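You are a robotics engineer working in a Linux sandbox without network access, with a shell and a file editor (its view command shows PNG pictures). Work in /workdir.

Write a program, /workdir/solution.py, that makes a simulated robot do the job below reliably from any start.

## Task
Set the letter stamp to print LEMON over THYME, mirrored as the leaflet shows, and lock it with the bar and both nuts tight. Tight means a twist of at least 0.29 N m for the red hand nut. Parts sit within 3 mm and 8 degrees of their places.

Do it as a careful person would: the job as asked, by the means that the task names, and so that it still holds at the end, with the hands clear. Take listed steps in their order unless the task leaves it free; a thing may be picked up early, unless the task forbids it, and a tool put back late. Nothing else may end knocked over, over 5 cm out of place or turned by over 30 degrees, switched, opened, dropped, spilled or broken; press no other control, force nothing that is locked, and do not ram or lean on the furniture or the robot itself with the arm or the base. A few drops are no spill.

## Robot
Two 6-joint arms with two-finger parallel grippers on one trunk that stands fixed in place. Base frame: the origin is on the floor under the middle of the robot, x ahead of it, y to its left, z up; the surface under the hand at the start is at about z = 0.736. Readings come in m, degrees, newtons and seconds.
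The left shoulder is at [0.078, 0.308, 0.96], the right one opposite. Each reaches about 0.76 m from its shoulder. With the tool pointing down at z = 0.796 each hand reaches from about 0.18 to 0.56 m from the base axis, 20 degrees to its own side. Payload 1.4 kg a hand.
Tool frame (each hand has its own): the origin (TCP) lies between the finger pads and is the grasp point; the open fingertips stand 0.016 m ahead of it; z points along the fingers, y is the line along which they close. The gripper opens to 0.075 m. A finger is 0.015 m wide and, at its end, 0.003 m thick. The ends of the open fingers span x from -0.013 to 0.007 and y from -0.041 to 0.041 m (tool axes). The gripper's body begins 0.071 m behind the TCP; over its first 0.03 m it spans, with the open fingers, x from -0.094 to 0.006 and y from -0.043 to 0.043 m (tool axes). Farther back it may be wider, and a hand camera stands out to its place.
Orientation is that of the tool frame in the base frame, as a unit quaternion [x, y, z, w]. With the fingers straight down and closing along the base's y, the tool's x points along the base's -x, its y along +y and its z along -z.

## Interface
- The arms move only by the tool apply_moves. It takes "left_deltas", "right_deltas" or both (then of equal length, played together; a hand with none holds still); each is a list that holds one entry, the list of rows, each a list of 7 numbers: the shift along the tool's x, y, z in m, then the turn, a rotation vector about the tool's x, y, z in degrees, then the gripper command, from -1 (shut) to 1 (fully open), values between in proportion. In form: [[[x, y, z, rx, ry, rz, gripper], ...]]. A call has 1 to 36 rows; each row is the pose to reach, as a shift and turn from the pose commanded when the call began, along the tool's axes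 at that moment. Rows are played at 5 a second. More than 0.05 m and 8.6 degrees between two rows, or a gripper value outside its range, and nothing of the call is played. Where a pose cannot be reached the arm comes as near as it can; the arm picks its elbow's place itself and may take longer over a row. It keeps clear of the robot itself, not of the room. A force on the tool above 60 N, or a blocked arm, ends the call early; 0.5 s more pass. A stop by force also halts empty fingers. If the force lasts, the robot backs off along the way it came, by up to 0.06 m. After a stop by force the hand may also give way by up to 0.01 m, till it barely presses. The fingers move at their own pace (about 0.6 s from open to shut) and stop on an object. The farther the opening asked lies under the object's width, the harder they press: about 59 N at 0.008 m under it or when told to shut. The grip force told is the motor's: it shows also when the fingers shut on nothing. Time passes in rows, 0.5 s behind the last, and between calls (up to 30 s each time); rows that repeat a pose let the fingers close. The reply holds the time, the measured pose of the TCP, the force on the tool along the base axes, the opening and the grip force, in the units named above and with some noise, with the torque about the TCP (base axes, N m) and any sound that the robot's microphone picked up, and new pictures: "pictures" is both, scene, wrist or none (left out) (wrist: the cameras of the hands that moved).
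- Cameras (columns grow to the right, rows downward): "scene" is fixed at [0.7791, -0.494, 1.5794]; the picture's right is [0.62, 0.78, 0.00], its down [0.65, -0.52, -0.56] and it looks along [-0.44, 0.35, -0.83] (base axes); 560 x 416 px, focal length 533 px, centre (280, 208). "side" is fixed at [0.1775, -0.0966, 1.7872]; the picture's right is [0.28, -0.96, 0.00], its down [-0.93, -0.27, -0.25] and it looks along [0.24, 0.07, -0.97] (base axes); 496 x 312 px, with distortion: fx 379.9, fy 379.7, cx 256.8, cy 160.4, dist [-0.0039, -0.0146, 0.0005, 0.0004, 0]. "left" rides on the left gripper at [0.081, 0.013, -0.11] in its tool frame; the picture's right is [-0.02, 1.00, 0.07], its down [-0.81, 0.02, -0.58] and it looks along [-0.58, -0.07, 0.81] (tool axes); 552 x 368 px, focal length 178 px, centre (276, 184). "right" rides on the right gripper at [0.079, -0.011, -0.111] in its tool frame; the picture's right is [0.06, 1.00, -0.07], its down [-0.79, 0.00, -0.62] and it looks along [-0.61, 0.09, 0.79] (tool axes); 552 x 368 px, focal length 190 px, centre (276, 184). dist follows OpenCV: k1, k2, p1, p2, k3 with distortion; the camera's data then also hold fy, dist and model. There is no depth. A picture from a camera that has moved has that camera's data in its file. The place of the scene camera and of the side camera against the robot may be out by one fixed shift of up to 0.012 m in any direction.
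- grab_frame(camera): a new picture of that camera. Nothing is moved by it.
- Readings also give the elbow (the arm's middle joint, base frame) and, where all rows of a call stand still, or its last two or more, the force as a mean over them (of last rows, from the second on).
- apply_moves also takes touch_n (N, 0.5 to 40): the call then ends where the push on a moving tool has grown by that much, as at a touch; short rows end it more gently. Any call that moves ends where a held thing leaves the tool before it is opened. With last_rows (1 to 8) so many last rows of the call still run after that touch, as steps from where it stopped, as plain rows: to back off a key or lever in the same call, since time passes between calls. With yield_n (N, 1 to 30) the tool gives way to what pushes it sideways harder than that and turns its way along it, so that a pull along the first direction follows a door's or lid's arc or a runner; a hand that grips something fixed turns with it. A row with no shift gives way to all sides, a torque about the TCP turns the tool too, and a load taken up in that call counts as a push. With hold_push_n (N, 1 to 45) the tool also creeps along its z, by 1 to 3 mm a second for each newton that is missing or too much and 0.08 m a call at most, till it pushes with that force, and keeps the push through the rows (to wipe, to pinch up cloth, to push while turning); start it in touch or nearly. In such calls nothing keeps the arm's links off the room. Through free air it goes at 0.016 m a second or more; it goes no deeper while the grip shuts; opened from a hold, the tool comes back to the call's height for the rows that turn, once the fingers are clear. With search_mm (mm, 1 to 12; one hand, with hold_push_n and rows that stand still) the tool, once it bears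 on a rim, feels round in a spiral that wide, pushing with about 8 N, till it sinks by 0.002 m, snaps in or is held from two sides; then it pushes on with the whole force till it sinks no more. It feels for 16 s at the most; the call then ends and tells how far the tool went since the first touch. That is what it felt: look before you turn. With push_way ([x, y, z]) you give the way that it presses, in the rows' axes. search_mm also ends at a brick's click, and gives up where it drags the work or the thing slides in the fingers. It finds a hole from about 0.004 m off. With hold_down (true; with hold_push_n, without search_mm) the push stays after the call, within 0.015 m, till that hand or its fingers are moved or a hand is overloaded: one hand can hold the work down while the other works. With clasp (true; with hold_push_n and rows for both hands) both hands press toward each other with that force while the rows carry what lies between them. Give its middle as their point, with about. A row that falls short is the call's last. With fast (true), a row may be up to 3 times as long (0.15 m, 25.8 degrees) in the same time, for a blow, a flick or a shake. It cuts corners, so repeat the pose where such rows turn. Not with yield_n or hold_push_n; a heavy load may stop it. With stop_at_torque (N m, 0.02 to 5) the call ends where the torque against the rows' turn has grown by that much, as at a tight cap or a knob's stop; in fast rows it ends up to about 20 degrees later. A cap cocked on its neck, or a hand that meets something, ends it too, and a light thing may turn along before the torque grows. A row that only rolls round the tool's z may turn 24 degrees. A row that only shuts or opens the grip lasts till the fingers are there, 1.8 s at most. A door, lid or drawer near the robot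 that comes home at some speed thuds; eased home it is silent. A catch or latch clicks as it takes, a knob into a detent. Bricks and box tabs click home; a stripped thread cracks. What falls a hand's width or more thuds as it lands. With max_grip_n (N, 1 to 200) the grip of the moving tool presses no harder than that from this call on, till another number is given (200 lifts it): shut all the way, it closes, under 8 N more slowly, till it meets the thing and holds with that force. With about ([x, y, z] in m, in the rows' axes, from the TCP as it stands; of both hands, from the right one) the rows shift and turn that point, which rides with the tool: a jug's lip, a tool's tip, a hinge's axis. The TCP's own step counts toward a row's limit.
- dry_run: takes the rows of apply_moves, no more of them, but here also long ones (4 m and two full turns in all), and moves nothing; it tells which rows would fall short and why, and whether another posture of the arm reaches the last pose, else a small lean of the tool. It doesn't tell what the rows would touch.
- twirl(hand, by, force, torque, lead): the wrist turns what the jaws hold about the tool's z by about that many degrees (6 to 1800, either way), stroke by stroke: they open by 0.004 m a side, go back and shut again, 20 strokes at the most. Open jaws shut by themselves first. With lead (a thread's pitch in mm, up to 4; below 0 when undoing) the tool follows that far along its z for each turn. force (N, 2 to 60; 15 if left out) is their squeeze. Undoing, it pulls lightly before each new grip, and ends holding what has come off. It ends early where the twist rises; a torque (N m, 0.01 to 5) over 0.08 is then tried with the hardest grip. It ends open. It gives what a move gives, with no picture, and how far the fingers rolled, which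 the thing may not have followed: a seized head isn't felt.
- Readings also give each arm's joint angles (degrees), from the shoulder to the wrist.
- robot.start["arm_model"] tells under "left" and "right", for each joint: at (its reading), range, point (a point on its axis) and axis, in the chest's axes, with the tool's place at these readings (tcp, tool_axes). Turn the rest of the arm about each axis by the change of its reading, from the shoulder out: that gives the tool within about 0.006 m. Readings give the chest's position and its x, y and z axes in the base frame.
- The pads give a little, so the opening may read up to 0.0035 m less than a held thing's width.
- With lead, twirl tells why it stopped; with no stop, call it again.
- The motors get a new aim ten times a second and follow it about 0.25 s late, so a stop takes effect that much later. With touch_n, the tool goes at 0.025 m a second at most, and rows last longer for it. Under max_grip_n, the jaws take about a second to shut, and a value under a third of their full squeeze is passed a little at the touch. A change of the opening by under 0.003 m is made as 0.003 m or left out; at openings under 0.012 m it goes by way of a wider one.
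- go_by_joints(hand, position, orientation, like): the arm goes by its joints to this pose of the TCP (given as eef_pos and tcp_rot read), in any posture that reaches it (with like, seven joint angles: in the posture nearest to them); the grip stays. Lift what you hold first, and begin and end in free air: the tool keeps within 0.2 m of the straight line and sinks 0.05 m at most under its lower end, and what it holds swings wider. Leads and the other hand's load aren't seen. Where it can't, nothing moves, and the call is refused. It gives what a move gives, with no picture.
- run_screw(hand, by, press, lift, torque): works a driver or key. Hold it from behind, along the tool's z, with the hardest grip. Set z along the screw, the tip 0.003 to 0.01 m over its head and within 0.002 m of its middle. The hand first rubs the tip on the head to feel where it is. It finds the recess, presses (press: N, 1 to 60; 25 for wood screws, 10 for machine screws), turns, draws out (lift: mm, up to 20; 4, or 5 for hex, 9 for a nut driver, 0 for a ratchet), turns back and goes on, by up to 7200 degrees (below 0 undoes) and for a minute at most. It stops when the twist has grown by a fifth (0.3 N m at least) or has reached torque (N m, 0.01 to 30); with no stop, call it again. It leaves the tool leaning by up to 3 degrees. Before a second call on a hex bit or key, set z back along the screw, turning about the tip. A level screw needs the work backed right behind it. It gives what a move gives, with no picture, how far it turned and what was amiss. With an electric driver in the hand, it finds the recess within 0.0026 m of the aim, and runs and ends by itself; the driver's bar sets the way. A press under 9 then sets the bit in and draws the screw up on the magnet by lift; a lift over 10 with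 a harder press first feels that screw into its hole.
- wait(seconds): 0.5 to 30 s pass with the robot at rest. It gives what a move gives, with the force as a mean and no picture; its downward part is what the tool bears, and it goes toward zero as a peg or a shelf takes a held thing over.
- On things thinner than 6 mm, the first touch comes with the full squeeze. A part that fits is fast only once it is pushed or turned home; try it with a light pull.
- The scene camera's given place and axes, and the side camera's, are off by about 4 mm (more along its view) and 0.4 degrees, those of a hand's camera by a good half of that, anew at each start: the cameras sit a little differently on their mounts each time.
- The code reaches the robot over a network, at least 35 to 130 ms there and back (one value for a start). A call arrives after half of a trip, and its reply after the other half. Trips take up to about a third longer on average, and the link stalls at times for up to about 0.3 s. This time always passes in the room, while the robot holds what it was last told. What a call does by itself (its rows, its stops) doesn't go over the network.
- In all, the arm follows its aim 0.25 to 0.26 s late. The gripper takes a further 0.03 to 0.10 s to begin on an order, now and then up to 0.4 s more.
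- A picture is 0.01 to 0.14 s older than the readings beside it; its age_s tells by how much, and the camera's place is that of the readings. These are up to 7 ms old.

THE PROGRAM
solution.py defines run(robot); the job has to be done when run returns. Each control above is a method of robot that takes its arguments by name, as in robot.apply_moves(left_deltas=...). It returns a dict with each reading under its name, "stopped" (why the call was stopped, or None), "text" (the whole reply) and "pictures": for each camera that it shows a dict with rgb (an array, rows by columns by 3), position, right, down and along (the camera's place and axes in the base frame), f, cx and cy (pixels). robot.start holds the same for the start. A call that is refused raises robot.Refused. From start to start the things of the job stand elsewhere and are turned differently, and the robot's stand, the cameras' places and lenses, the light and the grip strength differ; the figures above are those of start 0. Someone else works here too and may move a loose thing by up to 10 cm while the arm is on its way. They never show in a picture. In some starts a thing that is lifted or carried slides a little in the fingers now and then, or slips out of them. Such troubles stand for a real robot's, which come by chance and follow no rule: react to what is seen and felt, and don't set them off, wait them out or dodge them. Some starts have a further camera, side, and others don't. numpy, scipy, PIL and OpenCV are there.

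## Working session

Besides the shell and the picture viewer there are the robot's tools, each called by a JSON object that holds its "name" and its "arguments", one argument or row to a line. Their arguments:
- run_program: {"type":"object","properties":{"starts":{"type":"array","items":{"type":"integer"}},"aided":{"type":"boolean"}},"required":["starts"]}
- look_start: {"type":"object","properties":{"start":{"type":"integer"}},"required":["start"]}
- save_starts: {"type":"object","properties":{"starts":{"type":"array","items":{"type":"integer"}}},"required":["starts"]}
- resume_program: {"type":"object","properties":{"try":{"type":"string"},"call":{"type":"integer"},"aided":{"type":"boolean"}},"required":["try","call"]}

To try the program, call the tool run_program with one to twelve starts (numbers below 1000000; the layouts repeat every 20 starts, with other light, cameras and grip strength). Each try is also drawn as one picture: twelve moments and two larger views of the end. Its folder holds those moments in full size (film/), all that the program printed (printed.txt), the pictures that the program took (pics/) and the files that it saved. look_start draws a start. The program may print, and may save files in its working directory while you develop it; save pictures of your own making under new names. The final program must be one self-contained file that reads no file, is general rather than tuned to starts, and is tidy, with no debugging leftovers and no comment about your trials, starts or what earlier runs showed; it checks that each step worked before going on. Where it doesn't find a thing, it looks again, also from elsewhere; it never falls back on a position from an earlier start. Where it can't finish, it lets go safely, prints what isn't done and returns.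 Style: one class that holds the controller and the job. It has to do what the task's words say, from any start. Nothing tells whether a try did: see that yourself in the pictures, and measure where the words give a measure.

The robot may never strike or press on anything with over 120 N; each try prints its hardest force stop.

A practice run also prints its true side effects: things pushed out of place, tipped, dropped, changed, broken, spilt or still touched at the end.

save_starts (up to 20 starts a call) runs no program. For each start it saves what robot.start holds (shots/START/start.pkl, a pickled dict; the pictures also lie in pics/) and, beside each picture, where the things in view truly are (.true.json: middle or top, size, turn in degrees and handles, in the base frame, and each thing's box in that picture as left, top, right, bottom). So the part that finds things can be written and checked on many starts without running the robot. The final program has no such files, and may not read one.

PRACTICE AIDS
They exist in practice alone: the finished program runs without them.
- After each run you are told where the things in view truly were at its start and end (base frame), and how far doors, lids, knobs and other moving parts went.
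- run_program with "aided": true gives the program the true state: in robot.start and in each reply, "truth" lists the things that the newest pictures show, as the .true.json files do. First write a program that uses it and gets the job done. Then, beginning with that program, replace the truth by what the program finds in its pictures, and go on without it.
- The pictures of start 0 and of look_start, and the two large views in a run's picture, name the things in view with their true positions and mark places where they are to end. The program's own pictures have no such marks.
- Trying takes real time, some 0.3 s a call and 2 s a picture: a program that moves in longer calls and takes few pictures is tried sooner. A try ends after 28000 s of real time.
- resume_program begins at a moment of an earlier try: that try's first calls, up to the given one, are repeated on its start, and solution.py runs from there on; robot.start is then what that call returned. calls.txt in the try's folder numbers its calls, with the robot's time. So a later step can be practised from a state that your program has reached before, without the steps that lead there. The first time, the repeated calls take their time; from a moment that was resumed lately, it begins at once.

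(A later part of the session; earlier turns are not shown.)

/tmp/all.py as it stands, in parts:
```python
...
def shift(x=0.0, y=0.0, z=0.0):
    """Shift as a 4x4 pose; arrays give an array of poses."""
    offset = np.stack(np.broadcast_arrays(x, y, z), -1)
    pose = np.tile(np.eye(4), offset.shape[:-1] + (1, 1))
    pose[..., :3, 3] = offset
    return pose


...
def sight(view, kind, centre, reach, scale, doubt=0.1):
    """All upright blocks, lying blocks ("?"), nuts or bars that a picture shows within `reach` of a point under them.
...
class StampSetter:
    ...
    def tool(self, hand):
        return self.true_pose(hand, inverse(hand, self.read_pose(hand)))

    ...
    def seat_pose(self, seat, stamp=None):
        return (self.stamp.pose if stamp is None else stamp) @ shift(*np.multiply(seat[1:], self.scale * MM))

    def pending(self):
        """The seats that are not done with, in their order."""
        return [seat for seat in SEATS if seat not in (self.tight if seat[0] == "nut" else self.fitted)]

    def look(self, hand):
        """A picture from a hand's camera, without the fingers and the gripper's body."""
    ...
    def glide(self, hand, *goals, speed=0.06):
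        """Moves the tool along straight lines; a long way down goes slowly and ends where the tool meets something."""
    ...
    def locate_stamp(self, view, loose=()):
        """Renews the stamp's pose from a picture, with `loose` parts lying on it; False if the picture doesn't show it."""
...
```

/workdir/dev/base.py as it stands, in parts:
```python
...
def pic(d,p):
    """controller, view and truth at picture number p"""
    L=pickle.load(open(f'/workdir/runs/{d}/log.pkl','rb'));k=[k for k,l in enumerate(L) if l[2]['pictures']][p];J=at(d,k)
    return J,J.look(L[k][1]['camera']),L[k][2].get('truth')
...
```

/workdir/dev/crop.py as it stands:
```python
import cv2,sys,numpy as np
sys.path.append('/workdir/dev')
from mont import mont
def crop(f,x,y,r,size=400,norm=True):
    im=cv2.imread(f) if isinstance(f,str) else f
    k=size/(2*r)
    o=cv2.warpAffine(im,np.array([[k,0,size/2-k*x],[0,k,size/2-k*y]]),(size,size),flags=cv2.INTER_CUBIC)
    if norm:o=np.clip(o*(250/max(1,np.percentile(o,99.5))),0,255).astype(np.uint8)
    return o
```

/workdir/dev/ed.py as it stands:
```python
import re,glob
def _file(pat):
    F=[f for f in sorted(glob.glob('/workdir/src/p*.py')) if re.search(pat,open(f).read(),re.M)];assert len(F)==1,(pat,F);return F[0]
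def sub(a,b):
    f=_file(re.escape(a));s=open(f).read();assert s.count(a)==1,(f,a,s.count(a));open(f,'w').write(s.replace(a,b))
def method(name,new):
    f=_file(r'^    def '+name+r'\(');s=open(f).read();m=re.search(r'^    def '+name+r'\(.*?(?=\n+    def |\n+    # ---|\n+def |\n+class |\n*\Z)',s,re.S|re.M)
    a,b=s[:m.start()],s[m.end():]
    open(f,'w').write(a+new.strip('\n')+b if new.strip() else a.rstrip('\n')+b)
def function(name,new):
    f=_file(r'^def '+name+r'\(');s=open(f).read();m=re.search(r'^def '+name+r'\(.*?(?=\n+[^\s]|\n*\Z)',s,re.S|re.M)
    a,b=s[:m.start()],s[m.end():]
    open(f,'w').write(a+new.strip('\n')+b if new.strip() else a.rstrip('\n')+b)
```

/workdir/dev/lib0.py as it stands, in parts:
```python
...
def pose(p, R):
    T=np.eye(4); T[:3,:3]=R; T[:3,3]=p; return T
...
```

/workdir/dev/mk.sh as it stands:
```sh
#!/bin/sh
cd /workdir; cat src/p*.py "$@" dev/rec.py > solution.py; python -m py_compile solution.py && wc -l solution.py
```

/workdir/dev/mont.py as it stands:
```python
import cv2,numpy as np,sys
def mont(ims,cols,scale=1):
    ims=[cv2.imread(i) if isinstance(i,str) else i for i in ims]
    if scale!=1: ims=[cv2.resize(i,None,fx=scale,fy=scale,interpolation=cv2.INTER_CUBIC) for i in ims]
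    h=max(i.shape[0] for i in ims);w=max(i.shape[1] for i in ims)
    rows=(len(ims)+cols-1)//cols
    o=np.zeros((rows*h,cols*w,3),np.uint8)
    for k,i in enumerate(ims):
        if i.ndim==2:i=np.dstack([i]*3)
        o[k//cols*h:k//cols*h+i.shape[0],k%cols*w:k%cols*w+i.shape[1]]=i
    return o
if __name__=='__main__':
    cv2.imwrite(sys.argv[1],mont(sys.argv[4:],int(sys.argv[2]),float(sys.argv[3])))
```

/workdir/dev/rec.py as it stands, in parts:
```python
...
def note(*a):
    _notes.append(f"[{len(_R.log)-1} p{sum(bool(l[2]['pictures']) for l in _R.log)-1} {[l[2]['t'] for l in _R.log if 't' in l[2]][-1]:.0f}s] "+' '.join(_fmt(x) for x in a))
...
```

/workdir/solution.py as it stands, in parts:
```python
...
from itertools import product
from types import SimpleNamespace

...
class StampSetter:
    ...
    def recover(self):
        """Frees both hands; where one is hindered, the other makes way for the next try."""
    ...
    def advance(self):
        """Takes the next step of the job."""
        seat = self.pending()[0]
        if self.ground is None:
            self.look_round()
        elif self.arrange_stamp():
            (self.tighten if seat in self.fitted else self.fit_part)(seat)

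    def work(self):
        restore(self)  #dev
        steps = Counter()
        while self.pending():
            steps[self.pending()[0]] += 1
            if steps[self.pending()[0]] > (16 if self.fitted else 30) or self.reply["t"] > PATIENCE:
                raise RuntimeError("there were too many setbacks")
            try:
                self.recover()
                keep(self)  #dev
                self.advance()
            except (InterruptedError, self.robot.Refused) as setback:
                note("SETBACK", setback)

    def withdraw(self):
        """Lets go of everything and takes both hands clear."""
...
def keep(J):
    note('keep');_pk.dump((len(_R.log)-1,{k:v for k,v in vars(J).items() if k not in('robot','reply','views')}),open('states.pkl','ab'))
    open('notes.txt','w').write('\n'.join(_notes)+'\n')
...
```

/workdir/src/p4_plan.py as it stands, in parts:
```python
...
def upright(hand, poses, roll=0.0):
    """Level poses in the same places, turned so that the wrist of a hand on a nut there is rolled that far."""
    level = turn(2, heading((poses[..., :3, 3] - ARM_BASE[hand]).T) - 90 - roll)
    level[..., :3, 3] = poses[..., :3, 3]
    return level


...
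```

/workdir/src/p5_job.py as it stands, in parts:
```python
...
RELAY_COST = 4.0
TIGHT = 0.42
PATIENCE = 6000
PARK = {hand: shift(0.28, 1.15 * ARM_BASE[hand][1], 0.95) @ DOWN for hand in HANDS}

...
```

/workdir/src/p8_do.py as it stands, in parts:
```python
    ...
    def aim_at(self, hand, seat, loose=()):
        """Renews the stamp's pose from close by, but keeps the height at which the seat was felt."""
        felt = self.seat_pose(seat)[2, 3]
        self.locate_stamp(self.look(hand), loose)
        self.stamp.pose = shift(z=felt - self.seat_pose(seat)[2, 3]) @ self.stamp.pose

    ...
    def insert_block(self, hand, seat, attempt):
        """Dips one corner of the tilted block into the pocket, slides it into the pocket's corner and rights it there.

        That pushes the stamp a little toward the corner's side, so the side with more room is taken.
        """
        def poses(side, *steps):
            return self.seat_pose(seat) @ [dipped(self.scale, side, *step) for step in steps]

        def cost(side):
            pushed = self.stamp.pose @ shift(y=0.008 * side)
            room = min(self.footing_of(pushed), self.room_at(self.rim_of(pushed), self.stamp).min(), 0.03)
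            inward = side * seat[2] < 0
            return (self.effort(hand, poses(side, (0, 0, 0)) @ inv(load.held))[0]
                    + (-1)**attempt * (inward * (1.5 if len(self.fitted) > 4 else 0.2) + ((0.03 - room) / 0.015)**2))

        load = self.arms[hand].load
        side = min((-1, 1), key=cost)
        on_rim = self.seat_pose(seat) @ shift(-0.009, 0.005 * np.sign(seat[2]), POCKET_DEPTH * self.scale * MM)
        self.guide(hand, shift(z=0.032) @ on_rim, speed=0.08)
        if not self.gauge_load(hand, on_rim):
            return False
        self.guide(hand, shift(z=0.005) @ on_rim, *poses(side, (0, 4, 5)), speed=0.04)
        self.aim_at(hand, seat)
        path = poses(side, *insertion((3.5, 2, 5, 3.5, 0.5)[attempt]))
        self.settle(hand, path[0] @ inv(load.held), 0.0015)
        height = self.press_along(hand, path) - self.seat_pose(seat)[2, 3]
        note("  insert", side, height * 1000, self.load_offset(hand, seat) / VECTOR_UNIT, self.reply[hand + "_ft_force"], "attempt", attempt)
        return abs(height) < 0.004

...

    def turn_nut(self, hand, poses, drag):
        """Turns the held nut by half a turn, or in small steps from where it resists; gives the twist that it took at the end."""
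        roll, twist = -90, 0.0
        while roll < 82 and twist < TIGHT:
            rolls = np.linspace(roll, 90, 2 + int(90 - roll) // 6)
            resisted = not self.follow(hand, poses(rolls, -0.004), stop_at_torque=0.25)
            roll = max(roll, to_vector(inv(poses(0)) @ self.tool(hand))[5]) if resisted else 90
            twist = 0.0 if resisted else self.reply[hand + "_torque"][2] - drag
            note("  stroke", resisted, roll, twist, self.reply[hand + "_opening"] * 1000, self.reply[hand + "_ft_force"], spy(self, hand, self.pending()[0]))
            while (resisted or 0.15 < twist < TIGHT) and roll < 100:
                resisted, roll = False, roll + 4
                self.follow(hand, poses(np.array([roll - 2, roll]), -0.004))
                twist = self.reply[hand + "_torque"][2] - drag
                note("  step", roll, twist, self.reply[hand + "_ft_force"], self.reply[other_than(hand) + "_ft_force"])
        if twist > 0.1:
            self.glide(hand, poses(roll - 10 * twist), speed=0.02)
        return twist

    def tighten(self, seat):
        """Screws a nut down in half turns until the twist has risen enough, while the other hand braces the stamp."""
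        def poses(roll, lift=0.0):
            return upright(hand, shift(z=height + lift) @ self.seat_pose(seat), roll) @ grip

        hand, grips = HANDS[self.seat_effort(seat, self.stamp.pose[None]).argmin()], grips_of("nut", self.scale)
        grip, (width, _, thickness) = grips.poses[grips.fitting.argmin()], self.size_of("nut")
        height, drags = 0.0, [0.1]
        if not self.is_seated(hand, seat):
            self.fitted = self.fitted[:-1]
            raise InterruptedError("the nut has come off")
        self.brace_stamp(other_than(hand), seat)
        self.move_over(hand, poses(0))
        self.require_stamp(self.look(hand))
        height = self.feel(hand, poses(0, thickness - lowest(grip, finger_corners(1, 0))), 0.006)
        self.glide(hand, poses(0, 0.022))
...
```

```bash
cd /workdir; cat > dev/t82.py <<'E'
exec(open('/workdir/dev/base.py').read())
import re
QUIET=True
for d in sys.argv[1:]:
    N=open(f'/workdir/runs/{d}/notes.txt').read().split('\n');out=[]
    for i,l in enumerate(N):
        first='  stroke' in l and '  stamp' in N[i-1] or 'missed the nut' in l
        if first or 'TIGHT' in l:
            p=int(re.search(r' p(\d+)',l)[1]);J,v,T=pic(d,p);seat=J.pending()[0]
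            J.locate_stamp(v);c=J.seat_pose(seat)[:3,3]+[0,0,.005*first]
            f=sight(v,'nut',c,0.02,J.scale)
            f=[(round(s.quality,2),((s.pose[:2,3]-c[:2])@J.tool(v.hand)[:2,:2]*1000).round(1).tolist()) for s in f]
            out.append(f"{'A' if first else 'T'}{v.hand[0]}{v.joints[5]:.0f} "+' '.join(f'{q:.2f}{e}' for q,e in f))
    print(d[-3:],' | '.join(out))
E
(python dev/t82.py $(ls runs | grep ^048) > /tmp/o1 &  python dev/t82.py $(ls runs | grep ^047) > /tmp/o2; wait); cat /tmp/o1 /tmp/o2
```

```text
340 Ar1 0.62[0.3, -0.2] | Tr-28 0.65[0.3, -0.5] | Al-1 0.73[0.2, 0.3] | Tl-28 0.76[0.1, 0.1]
342 Ar-5 0.77[-0.7, -0.5] | Tr39 0.75[0.2, -0.2] | Al-3 0.69[-0.2, 0.4] | Tl43 0.77[0.1, 0.2]
347 Al1 0.76[-3.5, 0.8] | Tl2 0.74[-1.3, 0.7] | Ar0 0.70[-0.8, -0.0] | Tr1 0.72[0.3, -0.2]
350 Ar-1 0.75[-0.0, 0.0] | Tr60 0.81[-0.1, -0.2] | Al-2 0.66[0.5, 0.3] | Tl67 0.56[0.1, -0.1]
351 Ar-2 0.74[-0.1, -0.3] | Tr51 0.85[-0.3, 0.2] | Al-4 0.73[-0.3, 0.2] | Tl41 0.79[0.0, -0.1]
353 Ar1 0.79[-0.4, -0.2] | Tr38 0.75[0.5, -0.2] | Al-1 0.71[-0.3, 0.1] | Tl40 0.81[-0.0, 0.5]
355 Al3 0.60[0.2, 0.4] | Tl-42 0.83[-0.0, -0.1] | Ar2 0.79[0.2, -0.2] | Tr-33 0.72[-0.0, -0.1]
356 Ar1 0.75[-0.6, -0.3] | Tr40 0.84[-0.5, -0.1] | Al-0 0.77[-1.2, 0.5] | Tl40 0.78[0.1, -0.0]
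357 Al0 0.71[0.2, 0.1] | Tl-36 0.77[-0.1, 0.2] | Ar-2 0.65[0.0, 0.1] | Tr-35 0.74[-0.1, -0.1]
358 Al1 0.69[-0.6, 0.4] | Tl-22 0.76[0.3, 0.2] | Ar-0 0.54[-0.3, 0.4] | Tr-28 0.57[-0.4, -0.1]
377 Ar-2 0.77[-0.3, -0.3] | Tr-43 0.61[0.3, -0.4] | Al0 0.75[-0.5, 0.2] | Al0 0.73[-0.3, 0.3] | Al0 0.75[-0.2, -0.2] | Tl-28 0.74[0.2, 0.4]
397 Al0 0.69[0.3, 0.3] | Tl-42 0.69[-0.3, 0.4] | Ar-2 0.79[0.3, -0.3] | Tr-41 0.76[0.1, -0.3]
317 Al84 0.64[1.1, 0.2] | Tl-31 0.77[-0.2, 0.8] | Ar81 0.79[0.1, -0.4] | Tr-42 0.76[-0.2, 0.1]
321 Al81 0.64[-0.2, 0.1] | Tl-36 0.69[-0.0, 0.2] | Ar83 0.80[-0.1, 0.1] | Tr-28 0.72[0.4, -0.3]
323 Ar81 0.81[0.3, 0.0] | Tr53 0.81[0.1, -0.4] | Al84 0.64[0.2, -0.6] | Tl55 0.72[0.2, -0.2]
324 Al85 0.75[0.4, -0.1] | Tl70 0.69[-0.2, -0.1] | Ar86 0.80[0.5, -0.2] | Tr55 0.82[0.2, 0.1]
325 Ar78 0.82[-1.5, 0.1] | Tr16 0.79[0.1, -0.2] | Al85 0.69[-0.7, 0.2] | Tl20 0.74[0.0, 0.2]
326 Ar88  | Tr-81 0.72[0.3, 0.5] | Al81  | Tl82 0.71[-0.0, 0.1]
328 Al83 0.60[0.9, -0.1] | Tl-84 0.78[-0.2, 0.0] | Ar83 0.74[1.4, -0.3] | Tr80 0.82[-0.3, 0.0]
329 Al84  | Tl-77 0.85[-0.3, -0.2] | Ar80 0.80[-0.4, -0.3] | Tr-81 0.68[0.5, 0.3]
332 Al85  | Tl17 0.69[0.8, 0.4] | Ar82 0.72[-0.3, -0.0] | Tr20 0.72[-0.3, -0.8]
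334 Ar83 0.81[-0.2, 0.1] | Tr21 0.72[0.3, -0.2] | Al82 0.73[-0.3, -0.2] | Tl21 0.73[-0.0, 0.4]
337 
339 Al85 0.80[-0.9, -0.3] | Tl26 0.74[-0.7, 0.5] | Ar83 0.83[-0.3, -0.2] | Tr18 0.78[0.2, -0.1]
```

```bash
cd /workdir; cat > /tmp/e.py <<'E'
exec(open('/workdir/dev/ed.py').read())
sub('''    def turn_nut(self''','''    def gauge_nut(self, hand, poses, place):
        """How far off its place a nut is seen at each roll of the wrist; the arm's errors turn along with the wrist."""
        offsets = []
        for roll in NUT_ROLLS:
            self.glide(hand, poses(roll, 0.022), speed=0.1)
            found = sight(self.look(hand), "nut", place, 0.02, self.scale)
            offsets.append(found[0].pose[:2, 3] - place[:2] if found else (0, 0))
        note("  nut offsets", np.multiply(offsets, 1000))
        return np.transpose(offsets)

    def turn_nut(self''')
sub('''            return upright(hand, shift(z=height + lift) @ self.seat_pose(seat), roll) @ grip
''','''            x, y = (np.interp(roll, NUT_ROLLS, values) for values in offsets)
            return shift(x, y, height + lift) @ upright(hand, self.seat_pose(seat), roll) @ grip
''')
sub("height, drags = 0.0, [0.1]","height, offsets, drags = 0.0, np.zeros((2, len(NUT_ROLLS))), [0.1]")
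sub('''        self.aim_at(hand, seat)
        for _ in range(24):''','''        self.aim_at(hand, seat)
        offsets = self.gauge_nut(hand, poses, self.seat_pose(seat)[:3, 3] + [0, 0, height])
        for _ in range(24):''')
sub("TIGHT = 0.42\n","TIGHT = 0.42\nNUT_ROLLS = (-90, 0, 90)\n")
E
python /tmp/e.py; sh dev/mk.sh; ls runs | grep -c "^04"; grep -H "DROPPED" runs/0[34]*/notes.txt | cut -c1-90; cat runs/04[5-8]*/notes.txt | grep SETBACK | sed 's/.*SETBACK//' | sort | uniq -c | sort -rn
```

```text
2244 solution.py
77
runs/032_start4/notes.txt:[822 p208 1246s] DROPPED bar
runs/032_start4/notes.txt:[1073 p265 1624s] DROPPED stamp
runs/038_start10/notes.txt:[554 p145 967s] DROPPED bar
runs/040_start18/notes.txt:[262 p84 453s] DROPPED N
runs/042_start116/notes.txt:[395 p108 649s] DROPPED N
runs/043_start107/notes.txt:[615 p163 938s] DROPPED bar
runs/045_start115/notes.txt:[82 p39 146s] DROPPED bar
runs/046_start301/notes.txt:[580 p158 920s] DROPPED stamp
runs/046_start317/notes.txt:[177 p64 347s] DROPPED stamp
runs/047_start317/notes.txt:[176 p64 356s] DROPPED stamp
runs/047_start337/notes.txt:[846 p229 1431s] DROPPED stamp
     21  a part was not in its place
      7  the stamp was not in its place
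      6  the grip missed
      5  the load slipped out
      5  the hand was hindered
      4  the place was not free
      3  the bar did not go down
      2  the grip missed the nut
```

```bash
cd /workdir; wc -l src/*.py; for f in 032_start4 038_start10 040_start18 042_start116 043_start107 045_start115 046_start301 046_start317; do echo == $f; grep -E "  grip |DROPPED|  load |  touch|  tap|  lower" runs/$f/notes.txt | grep -B3 DROPPED | cut -c1-100; done
```

```text
   108 src/p1_geom.py
   124 src/p2_shapes.py
   395 src/p3_vision.py
   212 src/p4_plan.py
   231 src/p5_job.py
   335 src/p6_look.py
   234 src/p7_plan.py
   546 src/p8_do.py
  2185 total
== 032_start4
[816 p208 1238s]   touch -3.05 pressed 1.95 [3.4 -0.2 7]
[817 p208 1239s]   touch -3.17 pressed 5.83 [-4.8 -2 10.3]
[821 p208 1244s]   grip 16.9 17 50.1 [1.2 0 0.5]
[822 p208 1246s] DROPPED bar
--
[1054 p260 1587s]   touch -14.82 pressed -8.82 [2.4 -5 16.5]
[1055 p261 1587s]   tap [-1.6 -0.28] -14.82 [17 20.2 -2.6] true [13.7, 18.9, -5.0] yaw 76 tilt 7[(-8
[1072 p265 1620s]   grip 48.4 50.16 50.3 [0.99 0 0.38]
[1073 p265 1624s] DROPPED stamp
== 038_start10
[527 p139 917s]   touch -3.13 pressed 5.87 [-0.2 2.5 12.9]
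[549 p144 960s]   touch 2.47 pressed 7.47 [4.1 5.2 12.7]
[553 p145 964s]   grip 15.1 15.7 58 [1.7 0 1.6]
[554 p145 967s] DROPPED bar
== 040_start18
[236 p77 404s]   load 0.73 [1.8 0.01 0.19 0 -0.02 0] 0.93 0.66
[238 p78 406s]   load 0.4 [-0.12 -0.23 0.14 -0 -0.01 0] 0.94 0.49
[240 p78 411s]   touch 19.01 pressed 24.01 [-0.6 -4 29.1]
[262 p84 453s] DROPPED N
== 042_start116
[359 p100 582s]   touch -3.67 pressed 5.33 [2.6 2.3 13.2]
[369 p102 603s]   load 0.57 [0.73 -0.18 0.05 -0.01 -0 0] 0.69 0.15
[372 p102 608s]   touch 16.25 pressed 21.25 [-8.9 -1 35.7]
[395 p108 649s] DROPPED N
== 043_start107
[609 p162 930s]   touch -3.41 pressed 1.59 [-1.4 -0.1 6.1]
[610 p162 932s]   touch -3.71 pressed 5.29 [-6.2 -3.7 18.6]
[614 p163 935s]   grip 15.5 16.07 57.2 [0.34 0 0.99]
[615 p163 938s] DROPPED bar
== 045_start115
[75 p37 137s]   touch -0.01 pressed 4.99 [-3.9 5.2 12.7]
[79 p38 141s]   grip 14.8 15.33 50.6 [-0.04 0 0.66]
[81 p39 143s]   load 0.8 [1.2 -0.47 0.22 0.02 0.12 -0.09] 0 0.85
[82 p39 146s] DROPPED bar
== 046_start301
[562 p154 893s]   touch 2.46 pressed 7.46 [5.3 3.4 11.9]
[577 p158 914s]   touch 1.01 pressed 6.01 [-8.8 -2.3 10]
[579 p158 916s]   grip 4.8 4.89 54.2 [2 0 2.8]
[580 p158 920s] DROPPED stamp
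== 046_start317
[157 p60 309s]   touch 2.28 pressed 7.28 [-5.1 -3.2 6.6]
[174 p64 339s]   touch 4.1 pressed 9.1 [-11 -3.2 7.5]
[176 p64 342s]   grip 5.3 5.16 56 [1.2 0 -2.1]
[177 p64 347s] DROPPED stamp
```

```bash
cd /workdir; cat > dev/final.py <<'E'
# final.py [out] : the program without the development lines
import glob,re,sys,ast
s=''.join(open(f).read() for f in sorted(glob.glob('/workdir/src/p*.py')))
s=s.replace('''            try:
                self.recover()
                keep(self)  #dev
                self.advance()
            except (InterruptedError, ValueError, self.robot.Refused) as setback:
                note("SETBACK", setback)
''','''            with suppress(InterruptedError, ValueError, self.robot.Refused):
                self.recover()
                self.advance()
''')
s=re.sub(r'^    def load_offset\(.*?\n\n','',s,flags=re.S|re.M)
s='\n'.join(l for l in s.split('\n') if not (l.lstrip().startswith('note(') or l.endswith('#dev')))
t=ast.parse(s)
open(sys.argv[1] if sys.argv[1:] else '/workdir/solution.py','w').write(s)
import builtins
names=[n for n in ast.walk(t) if isinstance(n,ast.Name)];load={n.id for n in names if isinstance(n.ctx,ast.Load)};attrs={n.attr for n in ast.walk(t) if isinstance(n,ast.Attribute) and isinstance(n.ctx,ast.Load)}
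defs={n.name for n in ast.walk(t) if isinstance(n,(ast.FunctionDef,ast.ClassDef))};store={n.id for n in names if not isinstance(n.ctx,ast.Load)}|{a.arg for a in ast.walk(t) if isinstance(a,ast.arg)}|{(a.asname or a.name) for a in ast.walk(t) if isinstance(a,ast.alias)}
print('lines',s.count('\n'),'undefined',load-defs-store-set(dir(builtins)),'unused',(defs|store)-load-attrs)
for f in ast.walk(t):
    if isinstance(f,ast.FunctionDef):
        N=[n for n in ast.walk(f) if isinstance(n,ast.Name)];u=({n.id for n in N if not isinstance(n.ctx,ast.Load)}|{a.arg for a in f.args.args})-{n.id for n in N if isinstance(n.ctx,ast.Load)}-{'_'}
        if u: print('  unused in',f.name,u)
print('attrs never read',({n.attr for n in ast.walk(t) if isinstance(n,ast.Attribute)}|{k.arg for c in ast.walk(t) if isinstance(c,ast.Call) and getattr(c.func,'id','') in('SimpleNamespace','altered') for k in c.keywords})-attrs)
print('long',sum(len(l)>120 for l in s.split('\n')))
E
cat > /tmp/e.py <<'E'
exec(open('/workdir/dev/ed.py').read())
sub("except (InterruptedError, self.robot.Refused) as setback:","except (InterruptedError, ValueError, self.robot.Refused) as setback:")
E
python /tmp/e.py; python dev/final.py /tmp/final.py; awk 'length>120 {print NR": "$0}' /tmp/final.py
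```

```text
lines 2137 undefined {'reason'} unused {'__init__', '_'}
  unused in lay_bar {'attempt'}
  unused in start_nut {'attempt'}
attrs never read {None}
long 75
122: TYPE_SEATS = [(letter, (2 - k) * PITCH, y, PLATE - POCKET_DEPTH) for word, y in ROWS.items() for k, letter in enumerate(word)]
203:                 faces.append(([(*a, low), (*b, low), (*b, high), (*a, high)], normal, (material, way), (low + high) / 2))
211:     colours = np.array([np.multiply(COLOUR[material.split()[0]], 1.0 if way == "top" else 0.55) for material, way in shades])
251:     return (blur(image * weight, sigma) + 0.01 * (image if elsewhere is None else elsewhere)) / (blur(weight, sigma) + 0.01)
268:     """The edges' directions at each pixel as vectors of the doubled angle; with `faint`, stronger edges all count alike."""
277:     return float((drawn * edge_field(np.log(light + 0.004), FAINT_EDGE)[mask]).sum() / (norm(drawn, axis=1).sum() + 1e-6))
364:     colours = np.linalg.solve(share.T @ share + ridge * np.eye(share.shape[1]), share.T @ rest + ridge * light[used].mean(0))
369:     error, contrast = (((image - masked_blur(image, used, 2.0)) * gain)[used] for image in (light - model, light - behind))
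385:                            detail=detail, tint=np.log(body[::2] / body[1]), outline=edge_support(light, cover[..., 0], clear),
395:     result = SimpleNamespace(pose=guess, score=0.0, firmness=np.zeros((6, 6)), seen=0.0, detail=0.0, outline=0.0, strokes=0.0, tint=np.zeros(2))
472:     return [(scores[at], shift(*places[half:, half:][at] - centre) @ poses[best[at]]) for at in peaks(scores, least, 5, count)]
513:         spots.append([(keys[k][0], shift(*places[around].reshape(-1, 3)[local[:, k].argmax()] - rise) @ turn(2, keys[k][1]))
535:         found = seek(view, shape_of(kind, scale), poses, centre[2] + height * scale * MM, reach, cell, count, kind == "?")
624:     return clear[3:-3, 3:-3].all() and likeness(name, 0) > max(0.6, *(likeness(*key) for key in product(STROKES, (0, 180)))) - 0.08
639:     (-0.094, 0.047, -0.066), (-0.094, 0.047, -0.1), (0.015, 0.047, -0.066), (0.097, 0.027, -0.095), (0.097, 0.027, -0.125))])
651:     levers = [0 * tool, np.sin(q[1]) + 0.5 * forearm + 0.2 * tool - 1.2, forearm + 0.4 * tool - 1, tool, np.cos(q[4]), 0 * tool]
751:     """Pose of a part that is tilted about its hole, which lies at `hole` on its x; the offsets from `place` are in mm."""
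775:     return tween((0, 4, 4.5, 3, 1, 0), (4, 4, 4.5, -4.5, 1, 0), (12, 1, -8, -4.5 - press, 1, 0), (20, -7, -6, -5.5 - press, 1, 0),
776:                  (36, -5, -6, -8 - press / 2, 0, 0), (40, -3, -3, -10, 0, 2), (44, 3, 2, -10, 0, -2), (48, 0, 0, -13, 0, 0))
795:     """Ways to hold a part: the tool's poses in its frame, the widths held, and the costs of carrying and of fitting it so.
797:     A lean above zero tips the hand toward its camera. A block is held off-centre, so that the fingers miss its neighbour.
823:     poses = shift(x * scale * MM, 0, z * scale * MM) @ turn(2, yaw) @ shift(-back) @ turn(1, -lean) @ DOWN @ shift(z=-PAD)
829:     """The tool's poses beside the stamp in which shut fingers keep it from turning along with the nut on its +x stud."""
894:         return np.array([(*p, z) for p in rectangle(length + 2 * margin, width + 2 * margin) for z in (-margin, height + margin)])
953:         """Moves the tool through poses; each joint's aim leads by what its friction and its delay (in rows) hold it back."""
992:         rise, offsets = max(0.0, self.table + TRAVEL_HEIGHT - lowest(pose, self.riding_points(hand))), spiral(0.003, 1000)
1019:             if max(norm(steps[:, :3], axis=1).max() / 0.05, norm(steps[:, 3:], axis=1).max() / 21) < min(count / 7, 1)**2:
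1044:         """A picture of a spot by the hand that is best placed, with no part of it under `floor`; None if out of reach."""
1056:                     + 0.2 * strain(hand, self.joints_for(hand, poses)) + np.where(self.in_bounds(hand, poses), 0, np.inf))
1081:         support = [sum(score for score, other in found if norm(other[:3, 3] - pose[:3, 3]) < 0.04) + own for own, pose in found]
1091:                      + [(x + 0.1, y, side * 70) for y in across[::-1]] + [(x - 0.02, y, side * -60) for y in across[:3]])
1103:         """Finds the arms' errors, the table's height and the parts' scale with which the sightings of each thing agree."""
1111:         weights = np.array([inv(np.linalg.cholesky(inv(sighting.firmness + 1e-4 * np.eye(6)) + noise)) for sighting in sightings])
1114:         places = np.array([[*self.place_of(group[0])[:2, 3] / MM, 0, heading(self.place_of(group[0])[:, 0])] for group in groups])
1130:                 seen[hands == hand] = self.true_pose(hand, joints[hands == hand]) @ self.mount(hand) @ seen[hands == hand]
1131:             error = to_vector(shift(-x * MM, -y * MM, -self.table - lift * MM) @ seen @ turn(2, -yaw - flips)) / VECTOR_UNIT
1134:             shifts = [(self.true_pose(hand, postures) - forward(hand, postures))[:, :3, 3] / TOOL_SHIFT for hand in HANDS]
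1138:                                  *((self.arms[hand].errors - USUAL_ERRORS) / ERROR_SPREAD for hand in HANDS), places.ravel()])
1146:         """The stamp in a picture, sought round the given poses; at several heights while the arm's errors are unknown."""
1149:         found = [item for rise in rises for item in seek(view, shape, shift(z=rise) @ poses, top + rise, reach, cell, least=least)]
1212:             edges += [(norm(plan[line == k, 1:].clip(-0.1, 0.1).sum(0)), slope, nearest - k * GROUND_CELL) for k in range(4, 36)]
1239:                   for sighting in self.sight_stamp(view, (), rough @ turn(2, [-7, 0, 7]), 0.09, np.arange(-0.03, 0.04, 0.012))
1261:         """Renews the stamp's pose from a picture, with `loose` parts lying on it; False if the picture doesn't show it."""
1287:         """Refines a loose thing's place from a close picture; gives how clearly the picture shows it there, turned that way.
1294:             if other is not thing and other.trust > 0.3 and gap(line, other.pose, self.size_of(other.name)).min() < 0.003:
1316:         edges = places[(norm(edge_field(np.log(light + 0.004)), axis=2) > 0.17**2) & (cv2.erode(np.uint8(clear), disc(2)) > 0)]
1320:                 self.ground.footing = np.minimum(self.ground.footing, norm(self.ground.places - edge, axis=2) - 0.006).clip(0)
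1324:         """The best sighting at a thing's place, or else one nearby that may be the same part and is not known as another."""
1381:                             and (thing.name == name or thing.trust < 0.6 or names.count(thing.name) > wanted.count(thing.name))]
1425:         deep = shift(z=lowest(thing.pose, self.corners_of(thing.name)) - lowest(poses, finger_corners(1, 0)) - 0.005) @ poses
1450:             cost[:, usable] += effort(place) + effort(place @ turn(1, BAR_PITCH)) + self.effort(hand, self.on_far_end(stamps))[:, None]
1452:             cost[:, usable] += effort(place) + np.minimum(*(effort(place @ dipped(self.scale, side, 0, 0, 0)) for side in (-1, 1)))
1456:         return self.fitting_effort(hand, seat, stamps).min(1) + self.bracing_effort(other_than(hand), seat, stamps)[1].min(1)
1461:         paths = shift(*spiral(0.012, 30).T[..., None] * np.sin(np.pi * shares)) @ between(self.stamp.pose, berth, shares)
1468:         """Poses in which a part could be put down for a while, a row for those that look the same, and the rows' costs."""
1477:         points = carry_points(poses, np.outer(np.linspace(-length, length, 7) if thing.name == "bar" else [0], [1, 0, 0]))
1480:         cost = (np.maximum(0.055 - room, 0) / 0.02)**2 + (np.maximum(0.03 - room, 0) / 0.003)**2 + (spots[:, 1:2] / 0.45)**6
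1493:         return np.min([self.effort(hand, grasps) + grips.carrying + (wrap(angles, period) / 7)**2 for hand in HANDS], (0, 2, 3))
1496:         """The hand that rakes a part nearer, the pose against the part that lays its shut fingers over the far edge, and the way."""
1508:         costs = self.reach_effort(thing, shift(*ways.T) @ thing.pose).clip(0, 20) + (np.maximum(0.04 - room, 0) / 0.005)**2
1523:             cost = np.concatenate([self.effort(hand, poses[:, None] @ grips.poses) + grips.carrying for hand in HANDS], 1)
1533:         feeling = [self.feeling_effort(hand, grasps, thing, self.opening_for(thing, grips.widths.max())) for hand in HANDS]
1551:         return SimpleNamespace(hand=HANDS[hand], grip=grips.poses[k], slack=slacks[slack], width=grips.widths[k], spot=spot, cost=cost)
1555:         effort = self.tightening_effort if seat[0] == "nut" else lambda *arguments: self.fitting_effort(*arguments).min(1)
1561:         A part on the far side has to be handed over, and the stamp can be moved again once the type, the bar or a nut is in.
1594:         """The best place for the stamp, and the hand and grip that carry it there; with the bar on, it is slid by its type."""
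1600:         work = self.workload(shift(0.008) @ berths) + (np.maximum(0.03 - self.footing_of(berths), 0) / (0.018 if sliding else 0.009))**2
1605:             choices.append((self.workload(start[None])[0] + RELAY_COST * (10 * self.overhangs() - 1), start, start, None, 0))
1624:         """How far above the pose aimed at lies what the tool presses on; the readings miss a fifth of the arm's give."""
1767:         """Moves a part out of the stamp's way; if that is much harder than was reckoned, the stamp's place is chosen anew."""
1777:         """Slides the stamp by its type, held lightly and right down on the plate: a hard grip higher up tips the type out."""
1871:         """Taps the load on the stud, beside its hole and then in a spiral round it; True once it has sunk onto the stud.
1904:         """Rubs with the fingertips on the far end of the bar until it lies as low as the plate beside it says it should."""
1964:         self.require_stamp(self.view_from_above([hand], self.middle_of(self.stamp), 0.2, TRAVEL_HEIGHT) or self.look(hand))
1983:         """Turns the held nut by half a turn, or in small steps from where it resists; gives the twist that it took at the end."""
```

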